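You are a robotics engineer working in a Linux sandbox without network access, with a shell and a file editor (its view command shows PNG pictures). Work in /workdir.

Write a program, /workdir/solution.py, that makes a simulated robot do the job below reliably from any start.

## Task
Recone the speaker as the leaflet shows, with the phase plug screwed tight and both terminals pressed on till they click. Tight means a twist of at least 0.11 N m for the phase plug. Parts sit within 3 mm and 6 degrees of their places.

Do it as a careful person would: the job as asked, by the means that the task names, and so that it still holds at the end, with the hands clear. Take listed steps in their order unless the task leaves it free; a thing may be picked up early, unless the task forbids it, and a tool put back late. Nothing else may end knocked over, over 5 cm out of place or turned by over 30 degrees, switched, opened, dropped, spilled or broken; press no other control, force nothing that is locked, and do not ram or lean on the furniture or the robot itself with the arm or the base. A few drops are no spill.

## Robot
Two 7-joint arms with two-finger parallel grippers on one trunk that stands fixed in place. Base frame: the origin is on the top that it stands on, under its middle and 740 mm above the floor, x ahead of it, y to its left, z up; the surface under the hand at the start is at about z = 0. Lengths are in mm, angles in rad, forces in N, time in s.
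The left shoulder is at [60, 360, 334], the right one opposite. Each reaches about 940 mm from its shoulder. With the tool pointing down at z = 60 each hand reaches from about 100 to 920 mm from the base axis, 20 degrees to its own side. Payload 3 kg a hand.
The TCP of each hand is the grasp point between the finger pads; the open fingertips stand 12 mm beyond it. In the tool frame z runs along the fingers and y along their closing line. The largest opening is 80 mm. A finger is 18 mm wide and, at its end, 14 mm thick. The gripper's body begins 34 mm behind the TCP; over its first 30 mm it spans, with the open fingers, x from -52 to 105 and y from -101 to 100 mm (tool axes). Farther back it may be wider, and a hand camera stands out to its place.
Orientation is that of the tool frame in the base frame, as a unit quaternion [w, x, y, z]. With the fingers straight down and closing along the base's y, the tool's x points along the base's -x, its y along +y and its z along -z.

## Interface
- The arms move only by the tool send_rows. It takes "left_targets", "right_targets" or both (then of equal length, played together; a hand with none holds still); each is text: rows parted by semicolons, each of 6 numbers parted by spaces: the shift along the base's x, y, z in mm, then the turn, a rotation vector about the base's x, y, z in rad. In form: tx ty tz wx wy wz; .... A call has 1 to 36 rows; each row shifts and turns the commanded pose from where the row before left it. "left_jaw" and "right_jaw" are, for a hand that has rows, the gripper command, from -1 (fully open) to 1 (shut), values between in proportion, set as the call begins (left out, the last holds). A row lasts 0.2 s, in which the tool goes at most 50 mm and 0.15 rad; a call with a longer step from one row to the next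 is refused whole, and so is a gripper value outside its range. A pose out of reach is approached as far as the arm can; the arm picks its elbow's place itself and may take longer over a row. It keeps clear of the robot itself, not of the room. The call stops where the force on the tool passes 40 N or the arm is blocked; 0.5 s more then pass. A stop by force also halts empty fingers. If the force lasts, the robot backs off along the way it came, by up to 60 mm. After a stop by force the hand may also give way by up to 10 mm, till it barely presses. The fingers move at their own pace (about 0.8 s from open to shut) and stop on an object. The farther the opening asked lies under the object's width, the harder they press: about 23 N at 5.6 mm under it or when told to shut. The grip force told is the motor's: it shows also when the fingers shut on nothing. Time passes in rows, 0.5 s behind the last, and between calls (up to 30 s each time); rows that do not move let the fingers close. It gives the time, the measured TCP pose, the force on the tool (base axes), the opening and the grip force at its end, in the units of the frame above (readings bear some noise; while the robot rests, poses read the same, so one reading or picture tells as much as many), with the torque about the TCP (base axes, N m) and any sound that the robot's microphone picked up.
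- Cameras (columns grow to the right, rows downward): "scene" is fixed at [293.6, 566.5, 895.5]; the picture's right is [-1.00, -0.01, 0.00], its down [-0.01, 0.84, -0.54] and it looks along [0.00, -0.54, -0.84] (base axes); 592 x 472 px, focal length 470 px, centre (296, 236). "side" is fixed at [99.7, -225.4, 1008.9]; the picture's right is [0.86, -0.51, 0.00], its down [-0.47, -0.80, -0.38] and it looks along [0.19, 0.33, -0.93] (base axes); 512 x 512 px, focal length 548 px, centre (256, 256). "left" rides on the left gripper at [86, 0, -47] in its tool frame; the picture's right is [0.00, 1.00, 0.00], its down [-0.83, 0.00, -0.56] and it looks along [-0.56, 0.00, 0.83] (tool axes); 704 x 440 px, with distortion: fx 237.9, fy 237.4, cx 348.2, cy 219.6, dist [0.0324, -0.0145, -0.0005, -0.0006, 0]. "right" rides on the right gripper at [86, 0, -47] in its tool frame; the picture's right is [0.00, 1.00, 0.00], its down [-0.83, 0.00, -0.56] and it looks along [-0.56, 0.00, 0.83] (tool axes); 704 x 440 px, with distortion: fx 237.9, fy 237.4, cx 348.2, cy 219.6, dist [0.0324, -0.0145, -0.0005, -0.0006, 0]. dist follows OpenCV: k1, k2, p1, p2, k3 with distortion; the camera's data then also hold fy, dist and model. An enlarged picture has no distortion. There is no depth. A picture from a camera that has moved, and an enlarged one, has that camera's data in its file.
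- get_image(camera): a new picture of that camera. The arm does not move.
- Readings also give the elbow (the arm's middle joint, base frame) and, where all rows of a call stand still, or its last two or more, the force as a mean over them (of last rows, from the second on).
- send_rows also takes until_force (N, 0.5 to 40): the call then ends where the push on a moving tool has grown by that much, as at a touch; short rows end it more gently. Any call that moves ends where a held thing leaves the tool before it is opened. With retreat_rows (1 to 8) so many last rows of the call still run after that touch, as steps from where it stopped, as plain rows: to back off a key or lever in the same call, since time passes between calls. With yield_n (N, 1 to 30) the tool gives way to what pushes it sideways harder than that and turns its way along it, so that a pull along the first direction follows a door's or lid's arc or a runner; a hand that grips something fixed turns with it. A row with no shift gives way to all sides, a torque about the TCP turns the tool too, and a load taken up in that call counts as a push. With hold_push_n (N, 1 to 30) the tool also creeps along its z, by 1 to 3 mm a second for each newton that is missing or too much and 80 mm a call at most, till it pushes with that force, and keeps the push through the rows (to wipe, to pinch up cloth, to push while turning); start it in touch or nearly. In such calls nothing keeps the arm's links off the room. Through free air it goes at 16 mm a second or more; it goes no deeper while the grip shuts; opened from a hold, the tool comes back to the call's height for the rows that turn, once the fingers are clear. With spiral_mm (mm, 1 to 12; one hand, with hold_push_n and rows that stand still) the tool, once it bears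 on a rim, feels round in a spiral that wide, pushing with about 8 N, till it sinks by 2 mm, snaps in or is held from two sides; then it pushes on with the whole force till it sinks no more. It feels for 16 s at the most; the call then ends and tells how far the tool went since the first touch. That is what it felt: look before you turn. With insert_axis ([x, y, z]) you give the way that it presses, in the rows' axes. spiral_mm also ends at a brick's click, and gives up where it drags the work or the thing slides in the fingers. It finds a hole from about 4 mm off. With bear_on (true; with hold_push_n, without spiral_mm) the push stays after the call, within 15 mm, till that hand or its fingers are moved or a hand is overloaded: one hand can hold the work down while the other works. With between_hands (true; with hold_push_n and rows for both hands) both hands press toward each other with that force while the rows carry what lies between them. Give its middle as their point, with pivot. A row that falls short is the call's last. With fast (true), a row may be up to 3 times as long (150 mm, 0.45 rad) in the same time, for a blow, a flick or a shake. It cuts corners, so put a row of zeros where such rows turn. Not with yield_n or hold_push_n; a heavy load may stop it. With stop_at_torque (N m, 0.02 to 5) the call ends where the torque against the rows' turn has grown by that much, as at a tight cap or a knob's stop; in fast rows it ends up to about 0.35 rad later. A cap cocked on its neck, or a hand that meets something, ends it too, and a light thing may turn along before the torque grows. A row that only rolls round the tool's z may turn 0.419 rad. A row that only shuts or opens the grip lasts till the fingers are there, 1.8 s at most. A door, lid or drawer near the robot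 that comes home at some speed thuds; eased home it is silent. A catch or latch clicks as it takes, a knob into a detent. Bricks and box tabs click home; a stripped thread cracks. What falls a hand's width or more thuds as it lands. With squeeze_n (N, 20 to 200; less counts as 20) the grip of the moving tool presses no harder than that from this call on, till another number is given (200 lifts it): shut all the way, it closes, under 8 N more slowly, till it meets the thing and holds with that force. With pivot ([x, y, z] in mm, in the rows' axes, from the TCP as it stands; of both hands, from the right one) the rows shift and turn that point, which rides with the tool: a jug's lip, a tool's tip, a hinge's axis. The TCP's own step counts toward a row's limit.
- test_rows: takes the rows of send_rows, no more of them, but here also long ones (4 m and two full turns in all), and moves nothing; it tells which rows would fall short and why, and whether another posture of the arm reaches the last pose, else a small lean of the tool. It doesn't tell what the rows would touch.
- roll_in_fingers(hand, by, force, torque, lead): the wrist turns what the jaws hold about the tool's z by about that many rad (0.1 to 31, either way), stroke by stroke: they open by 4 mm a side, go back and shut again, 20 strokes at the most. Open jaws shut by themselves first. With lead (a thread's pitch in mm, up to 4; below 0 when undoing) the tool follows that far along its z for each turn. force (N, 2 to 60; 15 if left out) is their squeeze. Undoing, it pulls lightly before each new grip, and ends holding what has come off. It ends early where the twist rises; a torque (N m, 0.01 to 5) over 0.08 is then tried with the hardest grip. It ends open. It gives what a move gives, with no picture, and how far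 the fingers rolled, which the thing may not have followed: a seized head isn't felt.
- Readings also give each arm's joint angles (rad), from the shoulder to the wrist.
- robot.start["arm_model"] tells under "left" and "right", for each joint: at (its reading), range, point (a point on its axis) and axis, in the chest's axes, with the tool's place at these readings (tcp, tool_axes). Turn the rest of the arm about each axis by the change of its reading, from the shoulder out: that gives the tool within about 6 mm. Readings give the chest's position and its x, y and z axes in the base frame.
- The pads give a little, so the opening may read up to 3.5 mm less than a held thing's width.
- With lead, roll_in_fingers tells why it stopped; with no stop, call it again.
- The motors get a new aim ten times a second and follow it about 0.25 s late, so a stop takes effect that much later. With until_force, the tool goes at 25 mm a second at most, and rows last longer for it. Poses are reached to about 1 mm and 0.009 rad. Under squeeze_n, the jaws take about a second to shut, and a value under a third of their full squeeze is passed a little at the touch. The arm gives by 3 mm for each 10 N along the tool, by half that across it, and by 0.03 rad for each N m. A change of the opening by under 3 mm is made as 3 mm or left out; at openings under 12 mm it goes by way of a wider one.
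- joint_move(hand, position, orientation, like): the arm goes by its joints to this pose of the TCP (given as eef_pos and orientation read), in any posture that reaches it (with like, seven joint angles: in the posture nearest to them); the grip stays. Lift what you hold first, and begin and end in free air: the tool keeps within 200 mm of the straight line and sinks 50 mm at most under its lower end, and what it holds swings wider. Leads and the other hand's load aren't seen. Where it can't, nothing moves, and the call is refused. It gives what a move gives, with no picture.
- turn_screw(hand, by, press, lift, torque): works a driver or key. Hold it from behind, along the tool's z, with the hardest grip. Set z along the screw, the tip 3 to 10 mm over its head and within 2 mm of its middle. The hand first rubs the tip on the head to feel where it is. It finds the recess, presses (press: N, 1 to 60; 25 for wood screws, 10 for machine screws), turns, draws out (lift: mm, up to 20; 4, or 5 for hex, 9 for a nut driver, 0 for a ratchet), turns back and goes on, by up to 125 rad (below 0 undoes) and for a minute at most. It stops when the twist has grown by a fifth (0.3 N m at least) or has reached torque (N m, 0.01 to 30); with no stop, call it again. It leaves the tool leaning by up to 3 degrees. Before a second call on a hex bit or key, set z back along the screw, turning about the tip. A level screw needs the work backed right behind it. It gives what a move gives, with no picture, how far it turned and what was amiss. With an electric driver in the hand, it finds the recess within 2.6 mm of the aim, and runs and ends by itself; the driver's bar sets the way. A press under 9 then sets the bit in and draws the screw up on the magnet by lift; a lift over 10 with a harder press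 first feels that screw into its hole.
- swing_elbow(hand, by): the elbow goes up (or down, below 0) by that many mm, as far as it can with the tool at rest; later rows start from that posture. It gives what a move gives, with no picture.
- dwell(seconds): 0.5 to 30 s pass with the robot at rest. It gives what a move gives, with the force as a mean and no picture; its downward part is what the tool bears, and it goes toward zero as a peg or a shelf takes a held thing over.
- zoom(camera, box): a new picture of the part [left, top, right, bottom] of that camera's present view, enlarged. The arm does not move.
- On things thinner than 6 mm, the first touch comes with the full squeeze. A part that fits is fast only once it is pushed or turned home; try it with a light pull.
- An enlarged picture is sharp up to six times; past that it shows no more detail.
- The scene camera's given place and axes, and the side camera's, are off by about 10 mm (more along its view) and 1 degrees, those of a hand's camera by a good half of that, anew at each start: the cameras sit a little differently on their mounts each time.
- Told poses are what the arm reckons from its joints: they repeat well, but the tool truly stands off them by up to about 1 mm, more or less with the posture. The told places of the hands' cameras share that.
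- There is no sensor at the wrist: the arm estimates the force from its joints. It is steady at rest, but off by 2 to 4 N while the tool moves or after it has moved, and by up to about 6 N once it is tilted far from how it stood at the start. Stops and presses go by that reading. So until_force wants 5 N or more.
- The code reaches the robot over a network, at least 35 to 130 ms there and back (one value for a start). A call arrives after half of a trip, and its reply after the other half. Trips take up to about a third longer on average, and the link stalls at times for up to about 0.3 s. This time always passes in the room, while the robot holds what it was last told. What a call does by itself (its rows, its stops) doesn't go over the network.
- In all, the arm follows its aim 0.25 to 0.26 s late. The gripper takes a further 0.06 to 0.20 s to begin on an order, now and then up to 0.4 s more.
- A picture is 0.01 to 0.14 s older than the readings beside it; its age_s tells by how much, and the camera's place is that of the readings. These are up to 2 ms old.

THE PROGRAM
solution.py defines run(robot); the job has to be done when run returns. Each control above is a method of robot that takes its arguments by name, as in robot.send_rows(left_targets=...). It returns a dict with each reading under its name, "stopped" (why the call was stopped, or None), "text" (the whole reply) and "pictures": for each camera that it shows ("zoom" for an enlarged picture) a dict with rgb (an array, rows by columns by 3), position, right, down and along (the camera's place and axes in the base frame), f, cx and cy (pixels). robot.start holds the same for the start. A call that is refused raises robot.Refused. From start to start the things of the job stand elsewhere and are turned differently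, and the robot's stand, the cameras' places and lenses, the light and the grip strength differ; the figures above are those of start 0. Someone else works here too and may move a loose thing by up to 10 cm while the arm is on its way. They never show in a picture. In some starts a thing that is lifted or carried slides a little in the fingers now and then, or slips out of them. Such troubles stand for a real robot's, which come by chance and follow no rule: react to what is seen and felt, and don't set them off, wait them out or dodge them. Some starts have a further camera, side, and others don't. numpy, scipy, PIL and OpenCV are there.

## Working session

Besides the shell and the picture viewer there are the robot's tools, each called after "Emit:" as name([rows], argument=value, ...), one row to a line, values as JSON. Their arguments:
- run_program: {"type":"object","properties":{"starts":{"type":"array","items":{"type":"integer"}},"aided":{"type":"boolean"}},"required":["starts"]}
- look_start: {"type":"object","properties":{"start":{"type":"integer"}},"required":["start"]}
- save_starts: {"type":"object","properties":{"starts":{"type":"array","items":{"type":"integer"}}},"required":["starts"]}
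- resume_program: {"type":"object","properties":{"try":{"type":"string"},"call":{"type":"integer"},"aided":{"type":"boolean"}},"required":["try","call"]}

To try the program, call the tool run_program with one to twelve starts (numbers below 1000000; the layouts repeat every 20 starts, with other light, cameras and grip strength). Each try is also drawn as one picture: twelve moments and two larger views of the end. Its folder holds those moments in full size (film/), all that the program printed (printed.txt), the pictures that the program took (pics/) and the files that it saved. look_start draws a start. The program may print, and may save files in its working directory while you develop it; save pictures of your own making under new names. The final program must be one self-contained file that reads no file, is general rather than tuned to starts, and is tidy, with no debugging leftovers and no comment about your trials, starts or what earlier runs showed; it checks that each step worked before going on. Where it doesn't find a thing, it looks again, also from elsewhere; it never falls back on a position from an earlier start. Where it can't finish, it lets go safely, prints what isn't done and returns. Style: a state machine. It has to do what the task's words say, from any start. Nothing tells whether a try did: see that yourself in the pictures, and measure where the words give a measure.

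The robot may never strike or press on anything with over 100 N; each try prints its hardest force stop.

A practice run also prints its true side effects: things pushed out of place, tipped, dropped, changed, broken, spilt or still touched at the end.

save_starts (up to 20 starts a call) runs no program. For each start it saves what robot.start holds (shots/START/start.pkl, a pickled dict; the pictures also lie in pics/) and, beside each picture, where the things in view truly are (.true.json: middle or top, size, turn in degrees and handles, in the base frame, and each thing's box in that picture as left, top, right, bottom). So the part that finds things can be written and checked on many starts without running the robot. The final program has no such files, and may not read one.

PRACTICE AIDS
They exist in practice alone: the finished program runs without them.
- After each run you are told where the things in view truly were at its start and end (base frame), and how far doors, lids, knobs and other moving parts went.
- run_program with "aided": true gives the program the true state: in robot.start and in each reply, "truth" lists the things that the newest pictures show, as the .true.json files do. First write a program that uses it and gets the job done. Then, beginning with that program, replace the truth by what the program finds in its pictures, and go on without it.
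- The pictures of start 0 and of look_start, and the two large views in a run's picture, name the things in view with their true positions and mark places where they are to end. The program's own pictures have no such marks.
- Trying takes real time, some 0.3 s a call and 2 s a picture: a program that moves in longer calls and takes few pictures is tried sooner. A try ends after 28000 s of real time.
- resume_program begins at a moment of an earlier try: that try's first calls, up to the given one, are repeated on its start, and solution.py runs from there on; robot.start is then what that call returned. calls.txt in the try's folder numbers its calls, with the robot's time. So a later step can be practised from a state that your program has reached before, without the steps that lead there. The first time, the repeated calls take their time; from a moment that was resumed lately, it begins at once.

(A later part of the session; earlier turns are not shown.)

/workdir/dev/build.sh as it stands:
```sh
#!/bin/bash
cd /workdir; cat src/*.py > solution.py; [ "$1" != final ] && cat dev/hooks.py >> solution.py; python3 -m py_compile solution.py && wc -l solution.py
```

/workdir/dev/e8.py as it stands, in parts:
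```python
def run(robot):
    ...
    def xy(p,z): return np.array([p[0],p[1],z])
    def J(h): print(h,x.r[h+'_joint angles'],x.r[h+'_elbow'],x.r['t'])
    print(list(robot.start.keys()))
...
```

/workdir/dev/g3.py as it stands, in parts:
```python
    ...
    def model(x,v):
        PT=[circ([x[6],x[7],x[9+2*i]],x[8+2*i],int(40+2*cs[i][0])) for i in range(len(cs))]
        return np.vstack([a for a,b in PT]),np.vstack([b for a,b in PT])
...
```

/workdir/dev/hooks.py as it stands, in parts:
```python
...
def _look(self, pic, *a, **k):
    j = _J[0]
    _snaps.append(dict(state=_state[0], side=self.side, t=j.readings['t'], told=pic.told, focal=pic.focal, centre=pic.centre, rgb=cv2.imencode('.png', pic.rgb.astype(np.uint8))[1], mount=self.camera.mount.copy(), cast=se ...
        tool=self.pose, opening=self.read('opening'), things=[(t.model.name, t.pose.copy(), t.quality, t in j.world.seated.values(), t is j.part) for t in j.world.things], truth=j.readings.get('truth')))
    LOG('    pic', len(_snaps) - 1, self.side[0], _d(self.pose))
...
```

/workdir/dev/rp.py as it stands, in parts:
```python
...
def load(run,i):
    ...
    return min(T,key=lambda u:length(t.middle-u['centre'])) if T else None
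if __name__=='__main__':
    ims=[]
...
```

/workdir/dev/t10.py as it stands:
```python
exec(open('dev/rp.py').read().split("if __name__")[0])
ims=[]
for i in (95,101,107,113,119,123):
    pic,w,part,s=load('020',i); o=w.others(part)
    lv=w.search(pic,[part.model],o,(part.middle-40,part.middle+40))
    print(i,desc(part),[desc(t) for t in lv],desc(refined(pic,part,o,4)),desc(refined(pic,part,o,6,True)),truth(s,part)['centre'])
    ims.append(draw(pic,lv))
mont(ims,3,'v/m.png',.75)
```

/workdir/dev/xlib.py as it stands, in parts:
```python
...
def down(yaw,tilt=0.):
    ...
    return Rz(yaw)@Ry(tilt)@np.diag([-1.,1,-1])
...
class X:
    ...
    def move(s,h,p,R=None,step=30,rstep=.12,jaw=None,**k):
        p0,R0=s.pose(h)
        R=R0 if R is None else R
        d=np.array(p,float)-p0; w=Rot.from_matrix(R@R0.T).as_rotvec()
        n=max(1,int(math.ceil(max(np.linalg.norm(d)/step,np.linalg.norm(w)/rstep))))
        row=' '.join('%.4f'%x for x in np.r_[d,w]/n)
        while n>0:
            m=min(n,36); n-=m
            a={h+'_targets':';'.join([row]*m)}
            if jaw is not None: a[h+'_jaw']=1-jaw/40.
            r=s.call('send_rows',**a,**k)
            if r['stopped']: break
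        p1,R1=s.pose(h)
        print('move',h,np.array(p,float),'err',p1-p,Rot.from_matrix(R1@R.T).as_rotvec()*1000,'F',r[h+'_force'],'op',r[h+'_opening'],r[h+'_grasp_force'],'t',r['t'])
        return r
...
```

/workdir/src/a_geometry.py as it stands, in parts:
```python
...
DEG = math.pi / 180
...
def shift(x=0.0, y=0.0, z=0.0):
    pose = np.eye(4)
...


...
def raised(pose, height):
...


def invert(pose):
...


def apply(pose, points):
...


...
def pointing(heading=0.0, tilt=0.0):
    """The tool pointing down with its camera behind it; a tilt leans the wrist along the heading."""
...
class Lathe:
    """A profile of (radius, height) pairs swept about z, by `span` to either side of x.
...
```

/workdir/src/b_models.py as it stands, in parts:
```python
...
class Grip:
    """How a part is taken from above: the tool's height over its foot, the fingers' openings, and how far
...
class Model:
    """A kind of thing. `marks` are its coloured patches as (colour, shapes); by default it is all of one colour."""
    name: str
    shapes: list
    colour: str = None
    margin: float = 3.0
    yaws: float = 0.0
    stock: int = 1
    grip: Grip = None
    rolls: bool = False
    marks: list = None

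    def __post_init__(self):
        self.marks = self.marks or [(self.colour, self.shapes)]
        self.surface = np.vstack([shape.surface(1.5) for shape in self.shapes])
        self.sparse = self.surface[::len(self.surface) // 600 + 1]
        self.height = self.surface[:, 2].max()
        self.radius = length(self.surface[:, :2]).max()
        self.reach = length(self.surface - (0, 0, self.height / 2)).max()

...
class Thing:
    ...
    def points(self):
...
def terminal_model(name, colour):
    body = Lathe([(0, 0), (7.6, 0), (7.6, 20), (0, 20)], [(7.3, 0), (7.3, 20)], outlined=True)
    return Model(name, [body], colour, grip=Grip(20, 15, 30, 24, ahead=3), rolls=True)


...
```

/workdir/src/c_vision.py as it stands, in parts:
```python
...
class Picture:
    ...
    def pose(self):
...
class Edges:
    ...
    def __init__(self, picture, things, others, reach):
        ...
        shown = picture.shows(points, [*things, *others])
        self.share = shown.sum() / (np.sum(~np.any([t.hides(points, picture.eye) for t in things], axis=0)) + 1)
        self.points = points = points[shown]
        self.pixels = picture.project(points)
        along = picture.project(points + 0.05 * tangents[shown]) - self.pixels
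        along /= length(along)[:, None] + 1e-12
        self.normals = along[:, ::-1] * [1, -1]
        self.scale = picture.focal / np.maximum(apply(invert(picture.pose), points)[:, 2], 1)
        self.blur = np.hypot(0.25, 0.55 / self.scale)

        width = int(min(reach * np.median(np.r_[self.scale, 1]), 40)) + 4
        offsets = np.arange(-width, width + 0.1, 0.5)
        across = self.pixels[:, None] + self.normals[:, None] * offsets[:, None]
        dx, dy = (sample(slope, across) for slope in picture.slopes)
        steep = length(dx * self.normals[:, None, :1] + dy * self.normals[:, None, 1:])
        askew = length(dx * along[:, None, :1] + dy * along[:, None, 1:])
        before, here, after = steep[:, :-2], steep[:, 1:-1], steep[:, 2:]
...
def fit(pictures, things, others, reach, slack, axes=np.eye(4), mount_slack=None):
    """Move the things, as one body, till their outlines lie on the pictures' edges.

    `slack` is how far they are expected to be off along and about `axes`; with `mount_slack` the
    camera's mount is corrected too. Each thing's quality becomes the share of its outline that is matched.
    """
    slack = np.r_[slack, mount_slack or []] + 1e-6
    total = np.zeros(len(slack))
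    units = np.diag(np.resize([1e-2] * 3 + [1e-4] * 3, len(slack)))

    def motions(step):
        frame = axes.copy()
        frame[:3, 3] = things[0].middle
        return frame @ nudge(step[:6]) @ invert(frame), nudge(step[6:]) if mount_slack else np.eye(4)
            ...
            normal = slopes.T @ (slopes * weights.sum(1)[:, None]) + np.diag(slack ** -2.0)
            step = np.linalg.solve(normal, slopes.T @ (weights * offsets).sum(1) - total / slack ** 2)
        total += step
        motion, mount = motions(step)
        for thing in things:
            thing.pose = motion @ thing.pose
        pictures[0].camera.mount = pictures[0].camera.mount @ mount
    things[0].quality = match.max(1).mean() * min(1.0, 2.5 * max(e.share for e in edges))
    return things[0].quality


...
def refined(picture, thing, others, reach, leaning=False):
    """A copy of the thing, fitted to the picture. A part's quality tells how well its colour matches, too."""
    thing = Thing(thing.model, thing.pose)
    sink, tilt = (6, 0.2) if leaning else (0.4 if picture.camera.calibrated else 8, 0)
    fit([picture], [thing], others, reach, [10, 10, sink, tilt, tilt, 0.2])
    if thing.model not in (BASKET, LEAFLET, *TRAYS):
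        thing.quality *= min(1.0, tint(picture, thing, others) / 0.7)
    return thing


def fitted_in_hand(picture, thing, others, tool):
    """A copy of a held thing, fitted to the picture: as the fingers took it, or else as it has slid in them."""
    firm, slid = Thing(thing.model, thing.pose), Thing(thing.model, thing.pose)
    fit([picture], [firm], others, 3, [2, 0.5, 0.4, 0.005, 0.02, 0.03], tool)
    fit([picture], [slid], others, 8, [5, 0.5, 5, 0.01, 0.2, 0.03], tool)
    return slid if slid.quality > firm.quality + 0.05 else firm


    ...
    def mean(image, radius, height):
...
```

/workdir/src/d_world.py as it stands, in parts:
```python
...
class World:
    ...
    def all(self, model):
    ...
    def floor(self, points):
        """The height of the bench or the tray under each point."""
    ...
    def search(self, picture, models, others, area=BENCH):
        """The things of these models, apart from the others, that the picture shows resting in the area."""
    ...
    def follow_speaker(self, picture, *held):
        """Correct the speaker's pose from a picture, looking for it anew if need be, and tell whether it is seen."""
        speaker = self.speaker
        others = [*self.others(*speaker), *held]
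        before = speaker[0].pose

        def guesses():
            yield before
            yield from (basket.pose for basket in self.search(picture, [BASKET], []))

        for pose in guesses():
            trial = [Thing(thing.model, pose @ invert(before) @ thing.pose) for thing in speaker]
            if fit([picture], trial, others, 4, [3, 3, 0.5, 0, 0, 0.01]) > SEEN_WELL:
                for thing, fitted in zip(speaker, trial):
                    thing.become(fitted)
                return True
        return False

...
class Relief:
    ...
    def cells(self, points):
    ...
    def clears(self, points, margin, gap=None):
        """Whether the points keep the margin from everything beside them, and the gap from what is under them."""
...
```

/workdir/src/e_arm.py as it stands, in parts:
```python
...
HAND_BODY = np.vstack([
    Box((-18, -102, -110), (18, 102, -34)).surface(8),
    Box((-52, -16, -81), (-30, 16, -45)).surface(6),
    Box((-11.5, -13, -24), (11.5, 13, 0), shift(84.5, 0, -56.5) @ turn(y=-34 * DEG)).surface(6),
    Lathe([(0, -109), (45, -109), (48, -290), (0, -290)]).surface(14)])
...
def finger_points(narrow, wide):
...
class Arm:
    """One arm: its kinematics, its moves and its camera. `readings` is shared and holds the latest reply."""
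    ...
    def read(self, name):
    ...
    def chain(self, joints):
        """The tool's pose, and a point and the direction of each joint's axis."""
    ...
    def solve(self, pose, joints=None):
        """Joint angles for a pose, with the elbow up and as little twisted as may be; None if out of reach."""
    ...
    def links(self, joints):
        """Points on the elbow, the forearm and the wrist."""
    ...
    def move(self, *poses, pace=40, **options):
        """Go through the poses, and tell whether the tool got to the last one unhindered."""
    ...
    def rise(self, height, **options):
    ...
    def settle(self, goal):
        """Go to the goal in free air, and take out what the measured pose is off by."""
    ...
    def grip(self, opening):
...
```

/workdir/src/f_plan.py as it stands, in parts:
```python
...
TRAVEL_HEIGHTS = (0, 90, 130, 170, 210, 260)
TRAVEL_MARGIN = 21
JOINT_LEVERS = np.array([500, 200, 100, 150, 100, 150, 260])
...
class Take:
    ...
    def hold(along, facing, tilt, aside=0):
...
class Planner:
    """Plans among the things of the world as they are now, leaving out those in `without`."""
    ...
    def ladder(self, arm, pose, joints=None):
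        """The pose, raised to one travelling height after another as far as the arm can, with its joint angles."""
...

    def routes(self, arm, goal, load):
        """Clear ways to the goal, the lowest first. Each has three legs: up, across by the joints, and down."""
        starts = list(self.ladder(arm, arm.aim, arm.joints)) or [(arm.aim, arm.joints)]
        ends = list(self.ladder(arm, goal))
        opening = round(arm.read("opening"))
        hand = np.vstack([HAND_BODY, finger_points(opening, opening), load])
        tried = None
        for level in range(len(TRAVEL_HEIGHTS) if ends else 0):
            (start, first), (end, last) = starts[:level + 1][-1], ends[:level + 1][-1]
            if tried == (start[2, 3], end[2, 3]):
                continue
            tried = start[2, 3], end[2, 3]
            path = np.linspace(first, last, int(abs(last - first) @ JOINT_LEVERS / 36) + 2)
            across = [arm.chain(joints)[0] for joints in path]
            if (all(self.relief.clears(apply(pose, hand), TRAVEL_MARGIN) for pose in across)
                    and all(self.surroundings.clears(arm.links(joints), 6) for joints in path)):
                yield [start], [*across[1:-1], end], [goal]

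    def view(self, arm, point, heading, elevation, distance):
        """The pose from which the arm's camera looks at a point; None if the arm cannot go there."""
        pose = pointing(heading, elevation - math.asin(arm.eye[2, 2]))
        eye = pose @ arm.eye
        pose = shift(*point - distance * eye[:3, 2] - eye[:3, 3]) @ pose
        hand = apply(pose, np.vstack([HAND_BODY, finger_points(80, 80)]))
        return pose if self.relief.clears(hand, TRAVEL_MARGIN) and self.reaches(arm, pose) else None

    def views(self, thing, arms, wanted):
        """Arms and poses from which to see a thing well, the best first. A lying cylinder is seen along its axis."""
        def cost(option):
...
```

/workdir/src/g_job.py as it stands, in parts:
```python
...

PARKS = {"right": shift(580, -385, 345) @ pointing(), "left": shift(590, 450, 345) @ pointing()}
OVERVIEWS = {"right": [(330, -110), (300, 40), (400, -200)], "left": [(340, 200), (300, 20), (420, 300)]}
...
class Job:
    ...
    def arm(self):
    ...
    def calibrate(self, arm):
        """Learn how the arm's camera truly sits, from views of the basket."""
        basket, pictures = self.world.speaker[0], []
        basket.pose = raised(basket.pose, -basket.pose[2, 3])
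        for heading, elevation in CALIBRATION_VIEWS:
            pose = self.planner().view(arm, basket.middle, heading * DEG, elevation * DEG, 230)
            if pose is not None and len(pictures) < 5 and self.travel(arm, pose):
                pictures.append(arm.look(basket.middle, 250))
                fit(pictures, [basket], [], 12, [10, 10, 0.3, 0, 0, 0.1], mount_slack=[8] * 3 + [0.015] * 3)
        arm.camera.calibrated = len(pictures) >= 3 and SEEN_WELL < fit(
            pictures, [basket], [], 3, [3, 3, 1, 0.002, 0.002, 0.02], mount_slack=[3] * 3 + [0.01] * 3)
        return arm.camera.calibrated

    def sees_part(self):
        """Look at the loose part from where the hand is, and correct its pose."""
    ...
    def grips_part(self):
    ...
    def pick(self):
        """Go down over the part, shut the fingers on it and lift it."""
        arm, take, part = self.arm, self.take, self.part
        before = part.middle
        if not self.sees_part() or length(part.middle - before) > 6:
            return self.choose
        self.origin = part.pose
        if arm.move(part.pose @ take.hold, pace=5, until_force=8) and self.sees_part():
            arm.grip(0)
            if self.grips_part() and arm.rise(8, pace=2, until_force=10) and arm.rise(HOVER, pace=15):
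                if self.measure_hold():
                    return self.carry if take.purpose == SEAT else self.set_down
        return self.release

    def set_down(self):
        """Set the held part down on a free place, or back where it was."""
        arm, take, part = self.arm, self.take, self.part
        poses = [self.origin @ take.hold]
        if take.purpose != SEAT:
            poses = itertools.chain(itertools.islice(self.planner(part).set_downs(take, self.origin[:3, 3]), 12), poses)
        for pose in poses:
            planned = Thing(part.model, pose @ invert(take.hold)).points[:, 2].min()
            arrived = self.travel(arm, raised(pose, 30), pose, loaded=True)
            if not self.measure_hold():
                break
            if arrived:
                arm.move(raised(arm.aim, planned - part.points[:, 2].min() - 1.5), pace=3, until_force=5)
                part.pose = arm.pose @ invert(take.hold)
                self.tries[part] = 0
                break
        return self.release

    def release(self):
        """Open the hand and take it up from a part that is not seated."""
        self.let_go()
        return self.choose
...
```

```bash
cd /workdir && python3 - <<'EOF'
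def sub(path, old, new):
    s=open(path).read(); assert s.count(old)==1,(path,old,s.count(old)); open(path,'w').write(s.replace(old,new))
f='src/b_models.py'
sub(f,'''    rolls: bool = False
''','''    rolls: bool = False
    roughness: float = 0.25
''')
sub(f,'''    body = Lathe([(0, 0), (7.6, 0), (7.6, 20), (0, 20)], [(7.3, 0), (7.3, 20)], outlined=True)
    return Model(name, [body], colour, grip=Grip(20, 15, 30, 24, ahead=3), rolls=True)''',
'''    body = Lathe([(0, 0), (7.5, 0), (7.5, 20), (0, 20)], [(7.2, 0), (7.2, 20)], outlined=True)
    return Model(name, [body], colour, grip=Grip(20, 15, 30, 24, ahead=3), rolls=True, roughness=0.45)''')
f='src/c_vision.py'
sub(f,'np.hypot(0.25, 0.55 / self.scale)','np.hypot(things[0].model.roughness, 0.55 / self.scale)')
sub(f,'''    camera's mount is corrected too. Each thing's quality becomes the share of its outline that is matched.
''','''    camera's mount is corrected too. Returns how well the visible outline is matched, from 0 to 1;
    the first thing's quality is that, lessened if little of the outline is visible.
''')
sub(f,'''    return things[0].quality
''','''    return match.max(1).mean()
''')
sub(f,'(0.4 if picture.camera.calibrated else 8, 0)','(0.2 if picture.camera.calibrated else 8, 0)')
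sub(f,'[2, 0.5, 0.4, 0.005, 0.02, 0.03]','[2, 0.5, 0.2, 0.005, 0.02, 0.03]')
f='src/d_world.py'
sub(f,'[3, 3, 0.5, 0, 0, 0.01]','[3, 3, 0.3, 0, 0, 0.01]')
f='src/g_job.py'
sub(f,'shift(580, -385, 345)','shift(535, -355, 345)')
sub(f,'shift(590, 450, 345)','shift(540, 435, 345)')
sub(f,'[10, 10, 0.3, 0, 0, 0.1], mount_slack=[8] * 3','[10, 10, 0, 0, 0, 0.1], mount_slack=[8] * 3')
sub(f,'[3, 3, 1, 0.002, 0.002, 0.02]','[3, 3, 0, 0, 0, 0.02]')
sub(f,'''        self.origin = part.pose
        if arm.move(part.pose @ take.hold, pace=5, until_force=8) and self.sees_part():
            arm.grip(0)
''','''        if arm.move(part.pose @ take.hold, pace=5, until_force=8) and self.sees_part():
            self.origin = part.pose
            arm.settle(part.pose @ take.hold)
            take.hold = raised(take.hold, 0) if False else take.hold
            arm.grip(0)
'''.replace("            take.hold = raised(take.hold, 0) if False else take.hold\n",""))
sub(f,'''                arm.move(raised(arm.aim, planned - part.points[:, 2].min() - 1.5), pace=3, until_force=5)
                part.pose = arm.pose @ invert(take.hold)
                self.tries[part] = 0
                break
        return self.release
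''','''                self.tries[part] = 0
                break
        if self.grips_part():
            arm.rise(self.world.floor(part.middle) - part.points[:, 2].min() - 2, pace=3, until_force=5)
            part.pose = arm.pose @ invert(take.hold)
        return self.release
''')
sub(f,'''            planned = Thing(part.model, pose @ invert(take.hold)).points[:, 2].min()
''','')
f='dev/hooks.py'
sub(f,"truth=j.readings.get('truth')))","truth=j.readings.get('truth'), joints=self.joints, hold=None if j.take is None else j.take.hold.copy()))")
EOF
cat > dev/t13.py <<'EOF'
exec(open('dev/rp.py').read().split("if __name__")[0])
st=pickle.load(open('shots/6/start.pkl','rb'))
arms=[Arm(None,s,st,PARKS[s]) for s in('right','left')]
def put(a,P,op=80):
    a.aim=P; st[a.side+'_joint angles']=a.solve(P); st[a.side+'_opening']=op
pic,w,part,s=load('020',111); pl=Planner(arms,w,part)
a=arms[1]; put(a,s['tool'],15)
G=shift(294.8,-208,47.9)@pointing(1*DEG,-30*DEG)
print(a.solve(s['tool']),a.solve(G),len(list(pl.ladder(a,G))),len(list(pl.routes(a,G,np.empty((0,3))))))
for a in arms:
    for p,h in (((395,-97,122),-60),((330,-214,122),-60),((260,283,146),120),((357,65,150),150),((357,65,150),-90),((150,-110,60),-100),((360,320,80),60),((440,-230,80),0)):
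        G=shift(*p)@pointing(h*DEG)
        put(a,a.park); n=[(round(r[0][0][2,3]),round(r[1][-1][2,3]),len(r[1])) for r in pl.routes(a,G,np.empty((0,3)))]
        m=None
        if a.solve(G) is not None: put(a,G); m=len(list(pl.routes(a,a.park,np.empty((0,3)))))
        print(a.side,p,h,n,m)
EOF
python3 dev/t13.py; python3 dev/t10.py
```

```text
[ 1.26  0.56 -0.03  2.02 -0.77  0.56  1.9 ] None 0 0
right (395, -97, 122) -60 [(345, 122, 28), (345, 130, 27), (345, 170, 26), (345, 210, 25), (345, 260, 24)] 5
right (330, -214, 122) -60 [] None
right (260, 283, 146) 120 [(345, 146, 32), (345, 170, 32), (345, 210, 31), (345, 260, 31)] 4
right (357, 65, 150) 150 [(345, 150, 30), (345, 170, 30), (345, 210, 29), (345, 260, 28)] 4
right (357, 65, 150) -90 [] None
right (150, -110, 60) -100 [] None
right (360, 320, 80) 60 [] 0
right (440, -230, 80) 0 [(345, 80, 14), (345, 90, 14), (345, 130, 13), (345, 170, 12), (345, 210, 11), (345, 260, 10)] 6
left (395, -97, 122) -60 [(345, 122, 22), (345, 130, 21), (345, 170, 21), (345, 210, 20), (345, 260, 19)] 5
left (330, -214, 122) -60 [(345, 122, 27), (345, 130, 27), (345, 170, 26), (345, 210, 26), (345, 260, 25)] 5
left (260, 283, 146) 120 [] None
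left (357, 65, 150) 150 [(345, 150, 38), (345, 170, 38), (345, 210, 36), (345, 260, 36)] 4
left (357, 65, 150) -90 [(345, 150, 23), (345, 170, 22), (345, 210, 21), (345, 260, 21)] 4
left (150, -110, 60) -100 [(345, 90, 30), (345, 130, 29), (345, 170, 28), (345, 210, 27), (345, 260, 25)] 5
left (360, 320, 80) 60 [] None
left (440, -230, 80) 0 [] 0
95 red ter[ 156.5 -116.5    7.1] z[29 96  0] q0.69 ['red ter[ 156.6 -116.2    7.5] z[28 96  0] q0.72'] red ter[ 156.6 -116.5    7.1] z[28 96  0] q0.75 red ter[ 156.4 -117.3    5.6] z[30 95  1] q0.75 [157.0, -116.0, 8.0]
101 black t[ 134.1 -209.4    7.5] z[ 84 -54   0] q0.70 ['black t[ 134.3 -209.5    7.5] z[ 84 -55   0] q0.75'] black t[ 134.3 -209.5    7.5] z[ 83 -55   0] q0.75 black t[ 134.1 -209.5    7.1] z[ 84 -54   2] q0.76 [134.0, -210.0, 8.0]
107 black t[ 291.4 -207.7   11.6] z[-100    0    0] q0.64 ['black t[ 290.2 -208.    12.5] z[-100    1    0] q0.70'] black t[ 290.7 -208.1   11.6] z[-100    0    0] q0.73 black t[ 291.2 -208.2   10.6] z[-100    0    1] q0.75 [291.0, -208.0, 13.0]
113 red ter[ 318.9 -150.3   13.3] z[ 49 -87  -2] q0.62 ['red ter[ 319.2 -150.6   12.5] z[-50  87   0] q0.80'] red ter[ 318.9 -150.1   13.3] z[ 50 -87  -2] q0.80 red ter[ 319.4 -150.9   11.8] z[ 50 -87  -2] q0.81 [320.0, -151.0, 13.0]
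119 red ter[ 383.3 -147.7   16.7] z[-15  15  98] q0.58 ['red ter[ 383.4 -148.    15. ] z[  0   0 100] q0.77'] red ter[ 383.8 -148.1   16.7] z[-14  16  98] q0.63 red ter[ 382.5 -146.4   18.1] z[ -1   3 100] q0.76 [384.0, -149.0, 15.0]
123 red ter[ 384.5 -150.    67.1] z[  1   0 100] q0.78 [] red ter[ 384.5 -150.    67.1] z[  1   0 100] q0.00 red ter[ 384.5 -150.    67.1] z[  1   0 100] q0.00 [245.0, 47.0, 71.0]
```

```bash
cd /workdir && cat >> dev/t13.py <<'EOF'
print('----')
for a,p,h in ((arms[0],(360,320,80),60),(arms[1],(440,-230,80),0),(arms[0],(260,283,146),120)):
    G=shift(*p)@pointing(h*DEG); j=a.solve(G); L=a.links(j); pl.surroundings.clears(L,12)
    bad=L[L[:,2]-12<pl.surroundings.widened[12][pl.surroundings.cells(L)]]
    print(j,bad[:3],len(list(pl.ladder(a,G))))
    put(a,a.park)
    for e,last in pl.ladder(a,G):
        path=np.linspace(a.joints,last,30); hand=np.vstack([HAND_BODY,finger_points(80,80)])
        print([int(pl.relief.clears(apply(a.chain(q)[0],hand),21))+2*int(pl.surroundings.clears(a.links(q),6)) for q in path], np.max([apply(a.chain(q)[0],hand).max(0) for q in path],0))
EOF
python3 dev/t13.py | sed -n '/----/,$p'
```

```text
----
[1.16 0.92 0.   1.31 0.   0.91 0.11] [] 6
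[3, 3, 3, 3, 3, 3, 3, 2, 2, 2, 2, 2, 2, 2, 2, 2, 2, 3, 3, 3, 3, 3, 3, 3, 3, 3, 3, 3, 3, 3] [663.65 386.58 635.  ]
[3, 3, 3, 3, 3, 3, 3, 2, 2, 2, 2, 2, 2, 2, 2, 2, 2, 3, 3, 3, 3, 3, 3, 3, 3, 3, 3, 3, 3, 3] [662.39 386.52 635.  ]
[3, 3, 3, 3, 3, 3, 3, 3, 2, 2, 2, 2, 2, 2, 2, 2, 2, 3, 3, 3, 3, 3, 3, 3, 3, 3, 3, 3, 3, 3] [658.22 386.58 635.  ]
[3, 3, 3, 3, 3, 3, 3, 3, 3, 2, 2, 2, 2, 2, 2, 2, 3, 3, 3, 3, 3, 3, 3, 3, 3, 3, 3, 3, 3, 3] [655.06 386.58 635.  ]
[3, 3, 3, 3, 3, 3, 3, 3, 3, 3, 2, 2, 2, 2, 2, 3, 3, 3, 3, 3, 3, 3, 3, 3, 3, 3, 3, 3, 3, 3] [652.94 386.57 635.  ]
[3, 3, 3, 3, 3, 3, 3, 3, 3, 3, 3, 2, 2, 2, 2, 3, 3, 3, 3, 3, 3, 3, 3, 3, 3, 3, 3, 3, 3, 3] [651.88 386.56 638.29]
[1.   0.79 0.   1.56 0.   0.79 1.  ] [] 6
[3, 3, 3, 3, 3, 3, 2, 2, 2, 2, 2, 2, 2, 2, 2, 2, 2, 2, 2, 3, 3, 3, 3, 3, 3, 3, 3, 3, 3, 3] [678.78 537.   635.  ]
[3, 3, 3, 3, 3, 3, 2, 2, 2, 2, 2, 2, 2, 2, 2, 2, 2, 2, 2, 3, 3, 3, 3, 3, 3, 3, 3, 3, 3, 3] [677.55 537.   635.  ]
[3, 3, 3, 3, 3, 3, 2, 2, 2, 2, 2, 2, 2, 2, 2, 2, 2, 2, 2, 3, 3, 3, 3, 3, 3, 3, 3, 3, 3, 3] [673.24 537.   635.  ]
[3, 3, 3, 3, 3, 3, 3, 2, 2, 2, 2, 2, 2, 2, 2, 2, 2, 2, 3, 3, 3, 3, 3, 3, 3, 3, 3, 3, 3, 3] [669.8 537.  635. ]
[3, 3, 3, 3, 3, 3, 3, 2, 2, 2, 2, 2, 2, 2, 2, 2, 2, 2, 3, 3, 3, 3, 3, 3, 3, 3, 3, 3, 3, 3] [667.28 537.   635.  ]
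[3, 3, 3, 3, 3, 3, 3, 2, 2, 2, 2, 2, 2, 2, 2, 2, 2, 2, 3, 3, 3, 3, 3, 3, 3, 3, 3, 3, 3, 3] [665.47 537.   635.  ]
[ 1.27  0.59  0.    1.71  0.    0.83 -0.83] [] 6
[3, 3, 3, 3, 3, 3, 3, 3, 3, 3, 3, 3, 3, 3, 3, 3, 3, 3, 3, 3, 3, 3, 3, 3, 3, 3, 3, 3, 3, 3] [642.55 349.5  635.  ]
[3, 3, 3, 3, 3, 3, 3, 3, 3, 3, 3, 3, 3, 3, 3, 3, 3, 3, 3, 3, 3, 3, 3, 3, 3, 3, 3, 3, 3, 3] [642.55 349.5  635.  ]
[3, 3, 3, 3, 3, 3, 3, 3, 3, 3, 3, 3, 3, 3, 3, 3, 3, 3, 3, 3, 3, 3, 3, 3, 3, 3, 3, 3, 3, 3] [642.55 349.5  635.  ]
[3, 3, 3, 3, 3, 3, 3, 3, 3, 3, 3, 3, 3, 3, 3, 3, 3, 3, 3, 3, 3, 3, 3, 3, 3, 3, 3, 3, 3, 3] [640.76 349.59 635.  ]
[3, 3, 3, 3, 3, 3, 3, 3, 3, 3, 3, 3, 3, 3, 3, 3, 3, 3, 3, 3, 3, 3, 3, 3, 3, 3, 3, 3, 3, 3] [638.34 349.58 635.  ]
[3, 3, 3, 3, 3, 3, 3, 3, 3, 3, 3, 3, 3, 3, 3, 3, 3, 3, 3, 3, 3, 3, 3, 3, 3, 3, 3, 3, 3, 3] [636.44 349.57 635.  ]
```

```bash
cd /workdir && python3 - <<'EOF'
f='src/f_plan.py'
s=open(f).read()
a=s.index('    def routes(self'); b=s.index('    def view(self')
s=s[:a]+'''    def routes(self, arm, goal, load):
        """Clear ways to the goal, the lowest first. Each has three legs: up, across and down.

        On the way across, the tool turns as an even move of the joints would turn it, and goes
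        either straight or round the shoulder.
        """
        starts = list(self.ladder(arm, arm.aim, arm.joints)) or [(arm.aim, arm.joints)]
        ends = list(self.ladder(arm, goal))
        opening = round(arm.read("opening"))
        hand = np.vstack([HAND_BODY, finger_points(opening, opening), load])

        def is_clear(pose, near):
            joints = arm.solve(pose, near) if self.relief.clears(apply(pose, hand), TRAVEL_MARGIN) else None
            return joints is not None and self.surroundings.clears(arm.links(joints), 6)

        heights = None
        for level in range(len(TRAVEL_HEIGHTS) if ends else 0):
            (start, first), (end, last) = starts[:level + 1][-1], ends[:level + 1][-1]
            if heights != (start[2, 3], end[2, 3]):
                heights = start[2, 3], end[2, 3]
                path = np.linspace(first, last, int(abs(last - first) @ JOINT_LEVERS / 36) + 2)
                arc = [arm.chain(joints)[0] for joints in path]
                line = np.linspace(start[:3, 3], end[:3, 3], len(path))
                for across in ([shift(*point - pose[:3, 3]) @ pose for point, pose in zip(line, arc)], arc):
                    if all(map(is_clear, across, path)):
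                        yield [start], [*across[1:-1], end], [goal]

'''+s[b:]
open(f,'w').write(s)
EOF
python3 dev/t13.py | sed '/----/,$d' | cut -c1-100; dev/build.sh
cat > dev/sl.sh <<'EOF'
#!/bin/bash
# short log
for r in "$@"; do for d in /workdir/runs/$r*; do echo "== $d"; python3 /workdir/dev/sl.py $d/dev.log; done; done
EOF
cat > dev/sl.py <<'EOF'
import sys,re
out='';last=None;nt=0
for l in open(sys.argv[1]):
    w=l.split()
    if not w: continue
    if w[0] in('INSPECT','SEARCH','REVIEW','GIVE_UP','FINISH'):
        name=''.join(x[0] for x in w[3:])
        if w[0]!='INSPECT': out+=' '+w[0]
        elif name!=last: out+='\n%s@%s'%(name,w[1][2:]); last=name
        else: out+=' ;'
    elif w[0]=='PICK': out+=' %s%s'%(w[-4],w[-3][0])
    elif w[0] in('SET_DOWN','ALIGN','RELEASE','SCREW','PRESS','CARRY'): out+={'SET_DOWN':' down','ALIGN':'a','RELEASE':' rel','SCREW':' scr','PRESS':' pr','CARRY':' c'}[w[0]]
    elif w[0]=='left': out+='[%s%s]'%(w[1],'!' if w[-1]=='True' else '')
    elif w[0]=='sits': out+=' ok' if w[1]=='True' else ' NOTSIT'
    elif w[0] in('pin','sees','hold','speaker','calibrated') and 'False' in w[:3]: out+=' NO-'+w[0]
    elif w[0]=='no': out+='~'
    elif w[0]=='test': out+='?'
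    elif w[0]=='!' and not re.search('as much as was asked|heard: snap|fingers rolled',l): out+=' {'+l.split('op ',1)[1][:90].strip()+'}'
    elif w[0] in('Traceback','File') or 'Error' in l: out+='\n'+l.strip()
out=re.sub(r'\ng@\d+',' |',out)
print(re.sub(r'[~?]{4,}',lambda m:'<%d~%d?>'%(m.group(0).count('~'),m.group(0).count('?')),out).strip().replace('\n',' / '))
EOF
chmod +x dev/sl.sh
```

```text
[ 1.26  0.56 -0.03  2.02 -0.77  0.56  1.9 ] None 0 0
right (395, -97, 122) -60 [(345, 122, 28), (345, 122, 28), (345, 130, 27), (345, 130, 27), (345, 170
right (330, -214, 122) -60 [] None
right (260, 283, 146) 120 [(345, 146, 32), (345, 146, 32), (345, 170, 32), (345, 170, 32), (345, 210
right (357, 65, 150) 150 [(345, 150, 30), (345, 150, 30), (345, 170, 30), (345, 170, 30), (345, 210,
right (357, 65, 150) -90 [] None
right (150, -110, 60) -100 [] None
right (360, 320, 80) 60 [(345, 80, 28), (345, 90, 28), (345, 130, 27), (345, 170, 27), (345, 210, 27
right (440, -230, 80) 0 [(345, 80, 14), (345, 80, 14), (345, 90, 14), (345, 90, 14), (345, 130, 13),
left (395, -97, 122) -60 [(345, 122, 22), (345, 122, 22), (345, 130, 21), (345, 130, 21), (345, 170,
left (330, -214, 122) -60 [(345, 122, 27), (345, 122, 27), (345, 130, 27), (345, 130, 27), (345, 170
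left (260, 283, 146) 120 [] None
left (357, 65, 150) 150 [(345, 150, 38), (345, 150, 38), (345, 170, 38), (345, 170, 38), (345, 210, 
left (357, 65, 150) -90 [(345, 150, 23), (345, 150, 23), (345, 170, 22), (345, 170, 22), (345, 210, 
left (150, -110, 60) -100 [(345, 90, 30), (345, 90, 30), (345, 130, 29), (345, 130, 29), (345, 170, 
left (360, 320, 80) 60 [] None
left (440, -230, 80) 0 [(345, 80, 34), (345, 90, 34), (345, 130, 34), (345, 170, 33), (345, 210, 32)
1627 solution.py
```

Emit:
run_program(starts=[6,15], aided=true)

```text
start 6: the program ran to its end; ended at 1029 s after 757 calls; force stops 0; side effects: none; picture: runs/021_start6/film.png
truly, at the start (base frame, mm): voice coil middle [260.0, 228.0, 30.0], turned -90.0 degrees; yellow spider middle [405.0, -110.0, 11.0], turned -88.0 degrees; paper cone middle [367.0, 328.0, 20.0], turned -90.0 degrees; cork gasket middle [437.0, -225.0, 11.0], turned -88.0 degrees; cork gasket middle [383.0, -227.0, 11.0], turned -88.0 degrees; cork gasket middle [329.0, -229.0, 11.0], turned -88.0 degrees; cork gasket middle [275.0, -231.0, 11.0], turned -88.0 degrees; phase plug middle [253.0, 298.0, 36.0], turned -90.0 degrees; red terminal middle [157.0, -116.0, 8.0], turned -16.0 degrees; black terminal middle [134.0, -210.0, 8.0], turned -123.0 degrees; recone leaflet middle [602.0, 43.0, 133.0], turned -88.0 degrees; green parts tray middle [345.0, 310.0, 9.0], turned -90.0 degrees; cream parts tray middle [347.0, -174.0, 7.0], turned -88.0 degrees; red grille cloth middle [436.0, 557.0, 21.0], its own corners [[453.0, 646.0, 1.0], [517.0, 549.0, 1.0], [337.0, 503.0, 1.0], [368.0, 551.0, 37.0]], 23% lying open; speaker basket middle [340.0, 65.0, 43.0], turned -90.0 degrees
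truly, at the end (base frame, mm): voice coil middle [363.0, 54.0, 37.0], turned -107.0 degrees; yellow spider middle [363.0, 55.0, 50.0], turned -102.0 degrees; paper cone middle [363.0, 53.0, 71.0], turned -107.0 degrees; cork gasket middle [436.0, 49.0, 88.0], turned -95.0 degrees; cork gasket middle [364.0, 125.0, 88.0], turned 0.0 degrees; cork gasket middle [359.0, -18.0, 88.0], turned 177.0 degrees; cork gasket middle [291.0, 59.0, 88.0], turned 85.0 degrees; phase plug middle [362.0, 55.0, 82.0], turned -160.0 degrees; red terminal middle [157.0, -116.0, 8.0], turned -16.0 degrees; black terminal middle [134.0, -210.0, 8.0], turned -123.0 degrees; red grille cloth middle [436.0, 557.0, 21.0], its own corners [[453.0, 646.0, 1.0], [517.0, 549.0, 1.0], [337.0, 503.0, 1.0], [368.0, 551.0, 37.0]], 23% lying open; green parts tray middle [345.0, 310.0, 9.0], turned -90.0 degrees; cream parts tray middle [347.0, -174.0, 7.0], turned -88.0 degrees
Not done: phase plug, black terminal, red terminal

start 15: the program ran to its end; ended at 593 s after 429 calls; force stops 0; side effects: none; picture: runs/021_start15/film.png
truly, at the start (base frame, mm): voice coil middle [224.0, 172.0, 30.0], turned -84.0 degrees; yellow spider middle [369.0, -169.0, 11.0], turned -94.0 degrees; paper cone middle [321.0, 282.0, 20.0], turned -84.0 degrees; cork gasket middle [389.0, -286.0, 11.0], turned -94.0 degrees; cork gasket middle [335.0, -282.0, 11.0], turned -94.0 degrees; cork gasket middle [281.0, -279.0, 11.0], turned -94.0 degrees; cork gasket middle [227.0, -275.0, 11.0], turned -94.0 degrees; phase plug middle [204.0, 266.0, 18.0], turned 67.0 degrees; red terminal middle [140.0, -152.0, 8.0], turned 106.0 degrees; black terminal middle [41.0, -138.0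, 8.0], turned 51.0 degrees; recone leaflet middle [561.0, 26.0, 133.0], turned -91.0 degrees; cream parts tray middle [305.0, -226.0, 7.0], turned -94.0 degrees; speaker basket middle [290.0, 15.0, 43.0], turned -90.0 degrees
truly, at the end (base frame, mm): voice coil middle [307.0, 14.0, 37.0], turned -109.0 degrees; yellow spider middle [307.0, 14.0, 50.0], turned -115.0 degrees; paper cone middle [307.0, 14.0, 71.0], turned -103.0 degrees; cork gasket middle [380.0, 15.0, 88.0], turned -89.0 degrees; cork gasket middle [305.0, 87.0, 89.0], turned 2.0 degrees; cork gasket middle [235.0, 15.0, 88.0], turned 90.0 degrees; cork gasket middle [309.0, -58.0, 89.0], turned -178.0 degrees; phase plug middle [207.0, 265.0, 18.0], turned -22.0 degrees; red terminal middle [140.0, -152.0, 8.0], turned 106.0 degrees; black terminal middle [41.0, -138.0, 8.0], turned 51.0 degrees; red grille cloth middle [386.0, 507.0, 21.0], its own corners [[403.0, 596.0, 1.0], [467.0, 500.0, 1.0], [287.0, 453.0, 1.0], [317.0, 501.0, 37.0]], 23% lying open; cream parts tray middle [305.0, -226.0, 7.0], turned -94.0 degrees
Not done: phase plug, black terminal, red terminal
```

```bash
cd /workdir; dev/sl.sh 021; awk '/INSPECT.*phase plug/{f=1} f' runs/021_start6/dev.log | sed 's/stopped in row.*was asked.*/touch/' | cut -c1-170 | head -60
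```

```text
== /workdir/runs/021_start15
vc@81 Sr ca[0.1] ok / s@142 Sl ca[0.7] ok / c@188 Sr ca[0.1] ok | Sl ca[14.0]a[0.6] ok ; Sl ca[1.3] ok ;<17~0?> Xl down rel ; Sr ca[0.9] ok ; Sl ca[-0.2] ok / pp@500 ; ; ; ; ; ; ; ; ; ; ; ; ; GIVE_UP FINISH
== /workdir/runs/021_start6
vc@71 Sr ca[55.8]a {31.8 None ['the right tool went since the first touch: [-2.2, -1.4, 0.1]']}[0.3] ok / s@158 Sl ca[0.7] ok / c@203 Sr ca[-0.3] ok | Sl ca[12.5]a {10.2 None ['the left tool went since the first touch: [4.2, 1.9, -0.2]']}[-0.5] ok ; Sl ca[-0.4] ok ; Sl ca[13.5]a {10.4 stopped in row 3 (left hand): it sank and bears again, or is held from two sides; the}[-0.4] NOTSIT ; Sl ca[0.8] ok ; Sl ca[12.7]a {10.4 stopped in row 3 (left hand): it sank and bears again, or is held from two sides; the}[-0.3] NOTSIT ; Sl ca[13.7]a {10.2 stopped in row 3 (left hand): it sank and bears again, or is held from two sides; the}[-0.1] ok / pp@604~~~ Sr ca[43.9]a {25.0 stopped in row 3 (right hand): it sank and bears again, or is held from two sides; th}[4.1] scr[-1.6!] NOTSIT ; Sr rel ; Sr rel ; Sr rel ; Sr rel ; Sr rel ; Sr rel ; Sr rel ; Sr rel ; Sr rel ; Sr rel ; Sr rel ; Sr rel ; Sr rel GIVE_UP FINISH
INSPECT t=604 cpu=44 phase plug 
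    pic 122 r (257.1 277.2 146.8 h100 t2)
    pic 123 r (257.1 277.2 146.8 h100 t2)
  pin True phase p[253.8 297.9  36.4] z[  0   0 100] q0.70 err[ 0.8 -0.1  0.4] tilt0
APPROACH t=617 cpu=46 phase plug 
    no travel r (253.8 297.9 99.9 h45 t-0)
    no travel r (253.8 297.9 99.9 h105 t-0)
    no travel r (253.8 297.9 99.9 h30 t-0)
PICK t=624 cpu=47 phase plug S right w25 o46
    pic 124 r (253.7 297.0 101.1 h120 t0)
  sees True phase p[253.7 298.3  36.2] z[  0   0 100] q0.72 err[0.7 0.3 0.2] tilt0
    pic 125 r (254.1 297.1 56.1 h120 t0)
  sees True phase p[253.5 298.6  36.3] z[  0   0 100] q0.80 err[0.5 0.6 0.3] tilt0
    pic 126 r (253.5 299.1 107.5 h120 t-0)
  hold True op 25.0 [-1.2 -0.3 18.1] lean 2.3 phase p[253.1 300.3  89.4] z[ -1   4 100] q0.78 err[ 0.1  1.3 -0.6] tilt1
CARRY t=633 cpu=47 phase plug 
ALIGN t=639 cpu=47 phase plug 
    pic 127 r (360.8 52.8 148.8 h49 t-2)
  hold True op 25.0 [-1.9 -0.7 18. ] lean 0.4 phase p[363.2  54.2 130.9] z[ -1   0 100] q0.80 err[ 2.2  1.2 -1.1] tilt2
  speaker True [363.7  53.7   0.3] yaw -0.30 q0.53
    pic 128 r (361.3 52.5 143.1 h51 t-2)
  hold True op 25.0 [-2.  -0.8 17.9] lean 0.1 phase p[363.7  53.9 125.3] z[  0   0 100] q0.81 err[ 1.7  0.9 -0.7] tilt2
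  speaker True [364.   54.2   0.5] yaw 0.28 q0.53
    pic 129 r (361.6 53.1 137.5 h51 t-1)
  hold True op 25.0 [-1.5 -0.6 17.8] lean 0.5 phase p[363.3  54.1 119.7] z[  1   0 100] q0.84 err[ 1.3  1.1 -0.3] tilt1
  speaker True [363.2  53.3   0.1] yaw -0.03 q0.52
    pic 130 r (361.1 51.9 137.2 h51 t-2)
  hold True op 25.0 [-1.6 -0.6 17.7] lean 0.3 phase p[363.1  52.9 119.5] z[  0   0 100] q0.85 err[ 1.1  0.9 -0.5] tilt1
  speaker True [363.6  53.6   0.3] yaw -0.07 q0.54
INSERT t=647 cpu=48 phase plug 
    ! send_rows (361.8 52.7 110.2 h51 t-2) F [-1.5, 0.5, 0.0] op 25.0 touch
  left 43.9 F [0.4, -0.4, -2.7] False
ALIGN t=652 cpu=48 phase plug 
    pic 131 r (362.1 52.6 143.0 h51 t-2)
  hold True op 25.0 [-1.5 -0.8 17.7] lean 0.5 phase p[364.1  53.6 125.3] z[  0  -1 100] q0.79 err[ 1.1  0.6 -0.7] tilt2
  speaker True [363.7  53.6   0.2] yaw 0.04 q0.53
    pic 132 r (361.6 52.9 142.3 h51 t-2)
  hold True op 25.0 [-1.5 -0.6 17.7] lean 0.3 phase p[363.5  53.8 124.6] z[ -1   0 100] q0.83 err[ 1.5  0.8 -0.4] tilt1
  speaker True [363.4  53.6   0.2] yaw 0.02 q0.54
    pic 133 r (361.5 52.5 136.6 h51 t-1)
  hold True op 25.0 [-1.4 -0.7 17.7] lean 0.1 phase p[363.4  53.3 119. ] z[  0   0 100] q0.83 err[ 1.4  0.3 -1. ] tilt1
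  speaker True [363.6  53.6   0.2] yaw -0.03 q0.53
    pic 134 r (362.2 52.9 136.9 h51 t-1)
  hold True op 25.0 [-1.3 -1.  17.7] lean 0.3 phase p[364.1  53.6 119.3] z[  1   0 100] q0.83 err[ 1.1  0.6 -0.7] tilt1
  speaker True [363.6  53.6   0.1] yaw -0.06 q0.53
INSERT t=660 cpu=49 phase plug 
    ! send_rows (361.3 54.0 107.6 h51 t-1) F [-0.9, 1.9, 0.1] op 25.0 touch
    ! send_rows (361.0 56.6 102.9 h51 t-1) F [-0.3, 0.0, 0.6] op 25.0 stopped in row 3 (right hand): it sank and bears again, or is held from two sides; the commanded pos
  left 4.1 F [-0.3, 0.0, 0.6] False
SCREW t=669 cpu=49 phase plug 
    ! roll_in_fingers (361.8 56.0 98.8 h-80 t0) F [0.1, 0.2, -0.4] op 39.2 None ['fingers rolled: 17.977', 'strokes: 7']
    ! roll_in_fingers (361.6 56.3 97.2 h96 t-0) F [0.1, 0.6, -0.6] op 39.8 the twist at the wrist rose to the torque asked for ['fingers rolled: 7.226', 'strokes: 5', 'st
  left -1.6 F [0.1, 0.6, -0.6] True
CHECK t=781 cpu=49 phase plug 
    pic 135 r (361.7 56.5 142.4 h96 t-0)
  speaker True [364.5  53.7  -0.1] yaw -0.35 q0.49
  sits False [-1.5  2.2  0.3] phase p[363.   55.9  81.3] z[  0   0 100] q0.81 err[ 1.  -0.1 -0.7] tilt0
INSPECT t=783 cpu=50 phase plug 
    pic 136 r (353.3 41.3 191.5 h60 t2)
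    pic 137 r (353.3 41.3 191.5 h60 t2)
```

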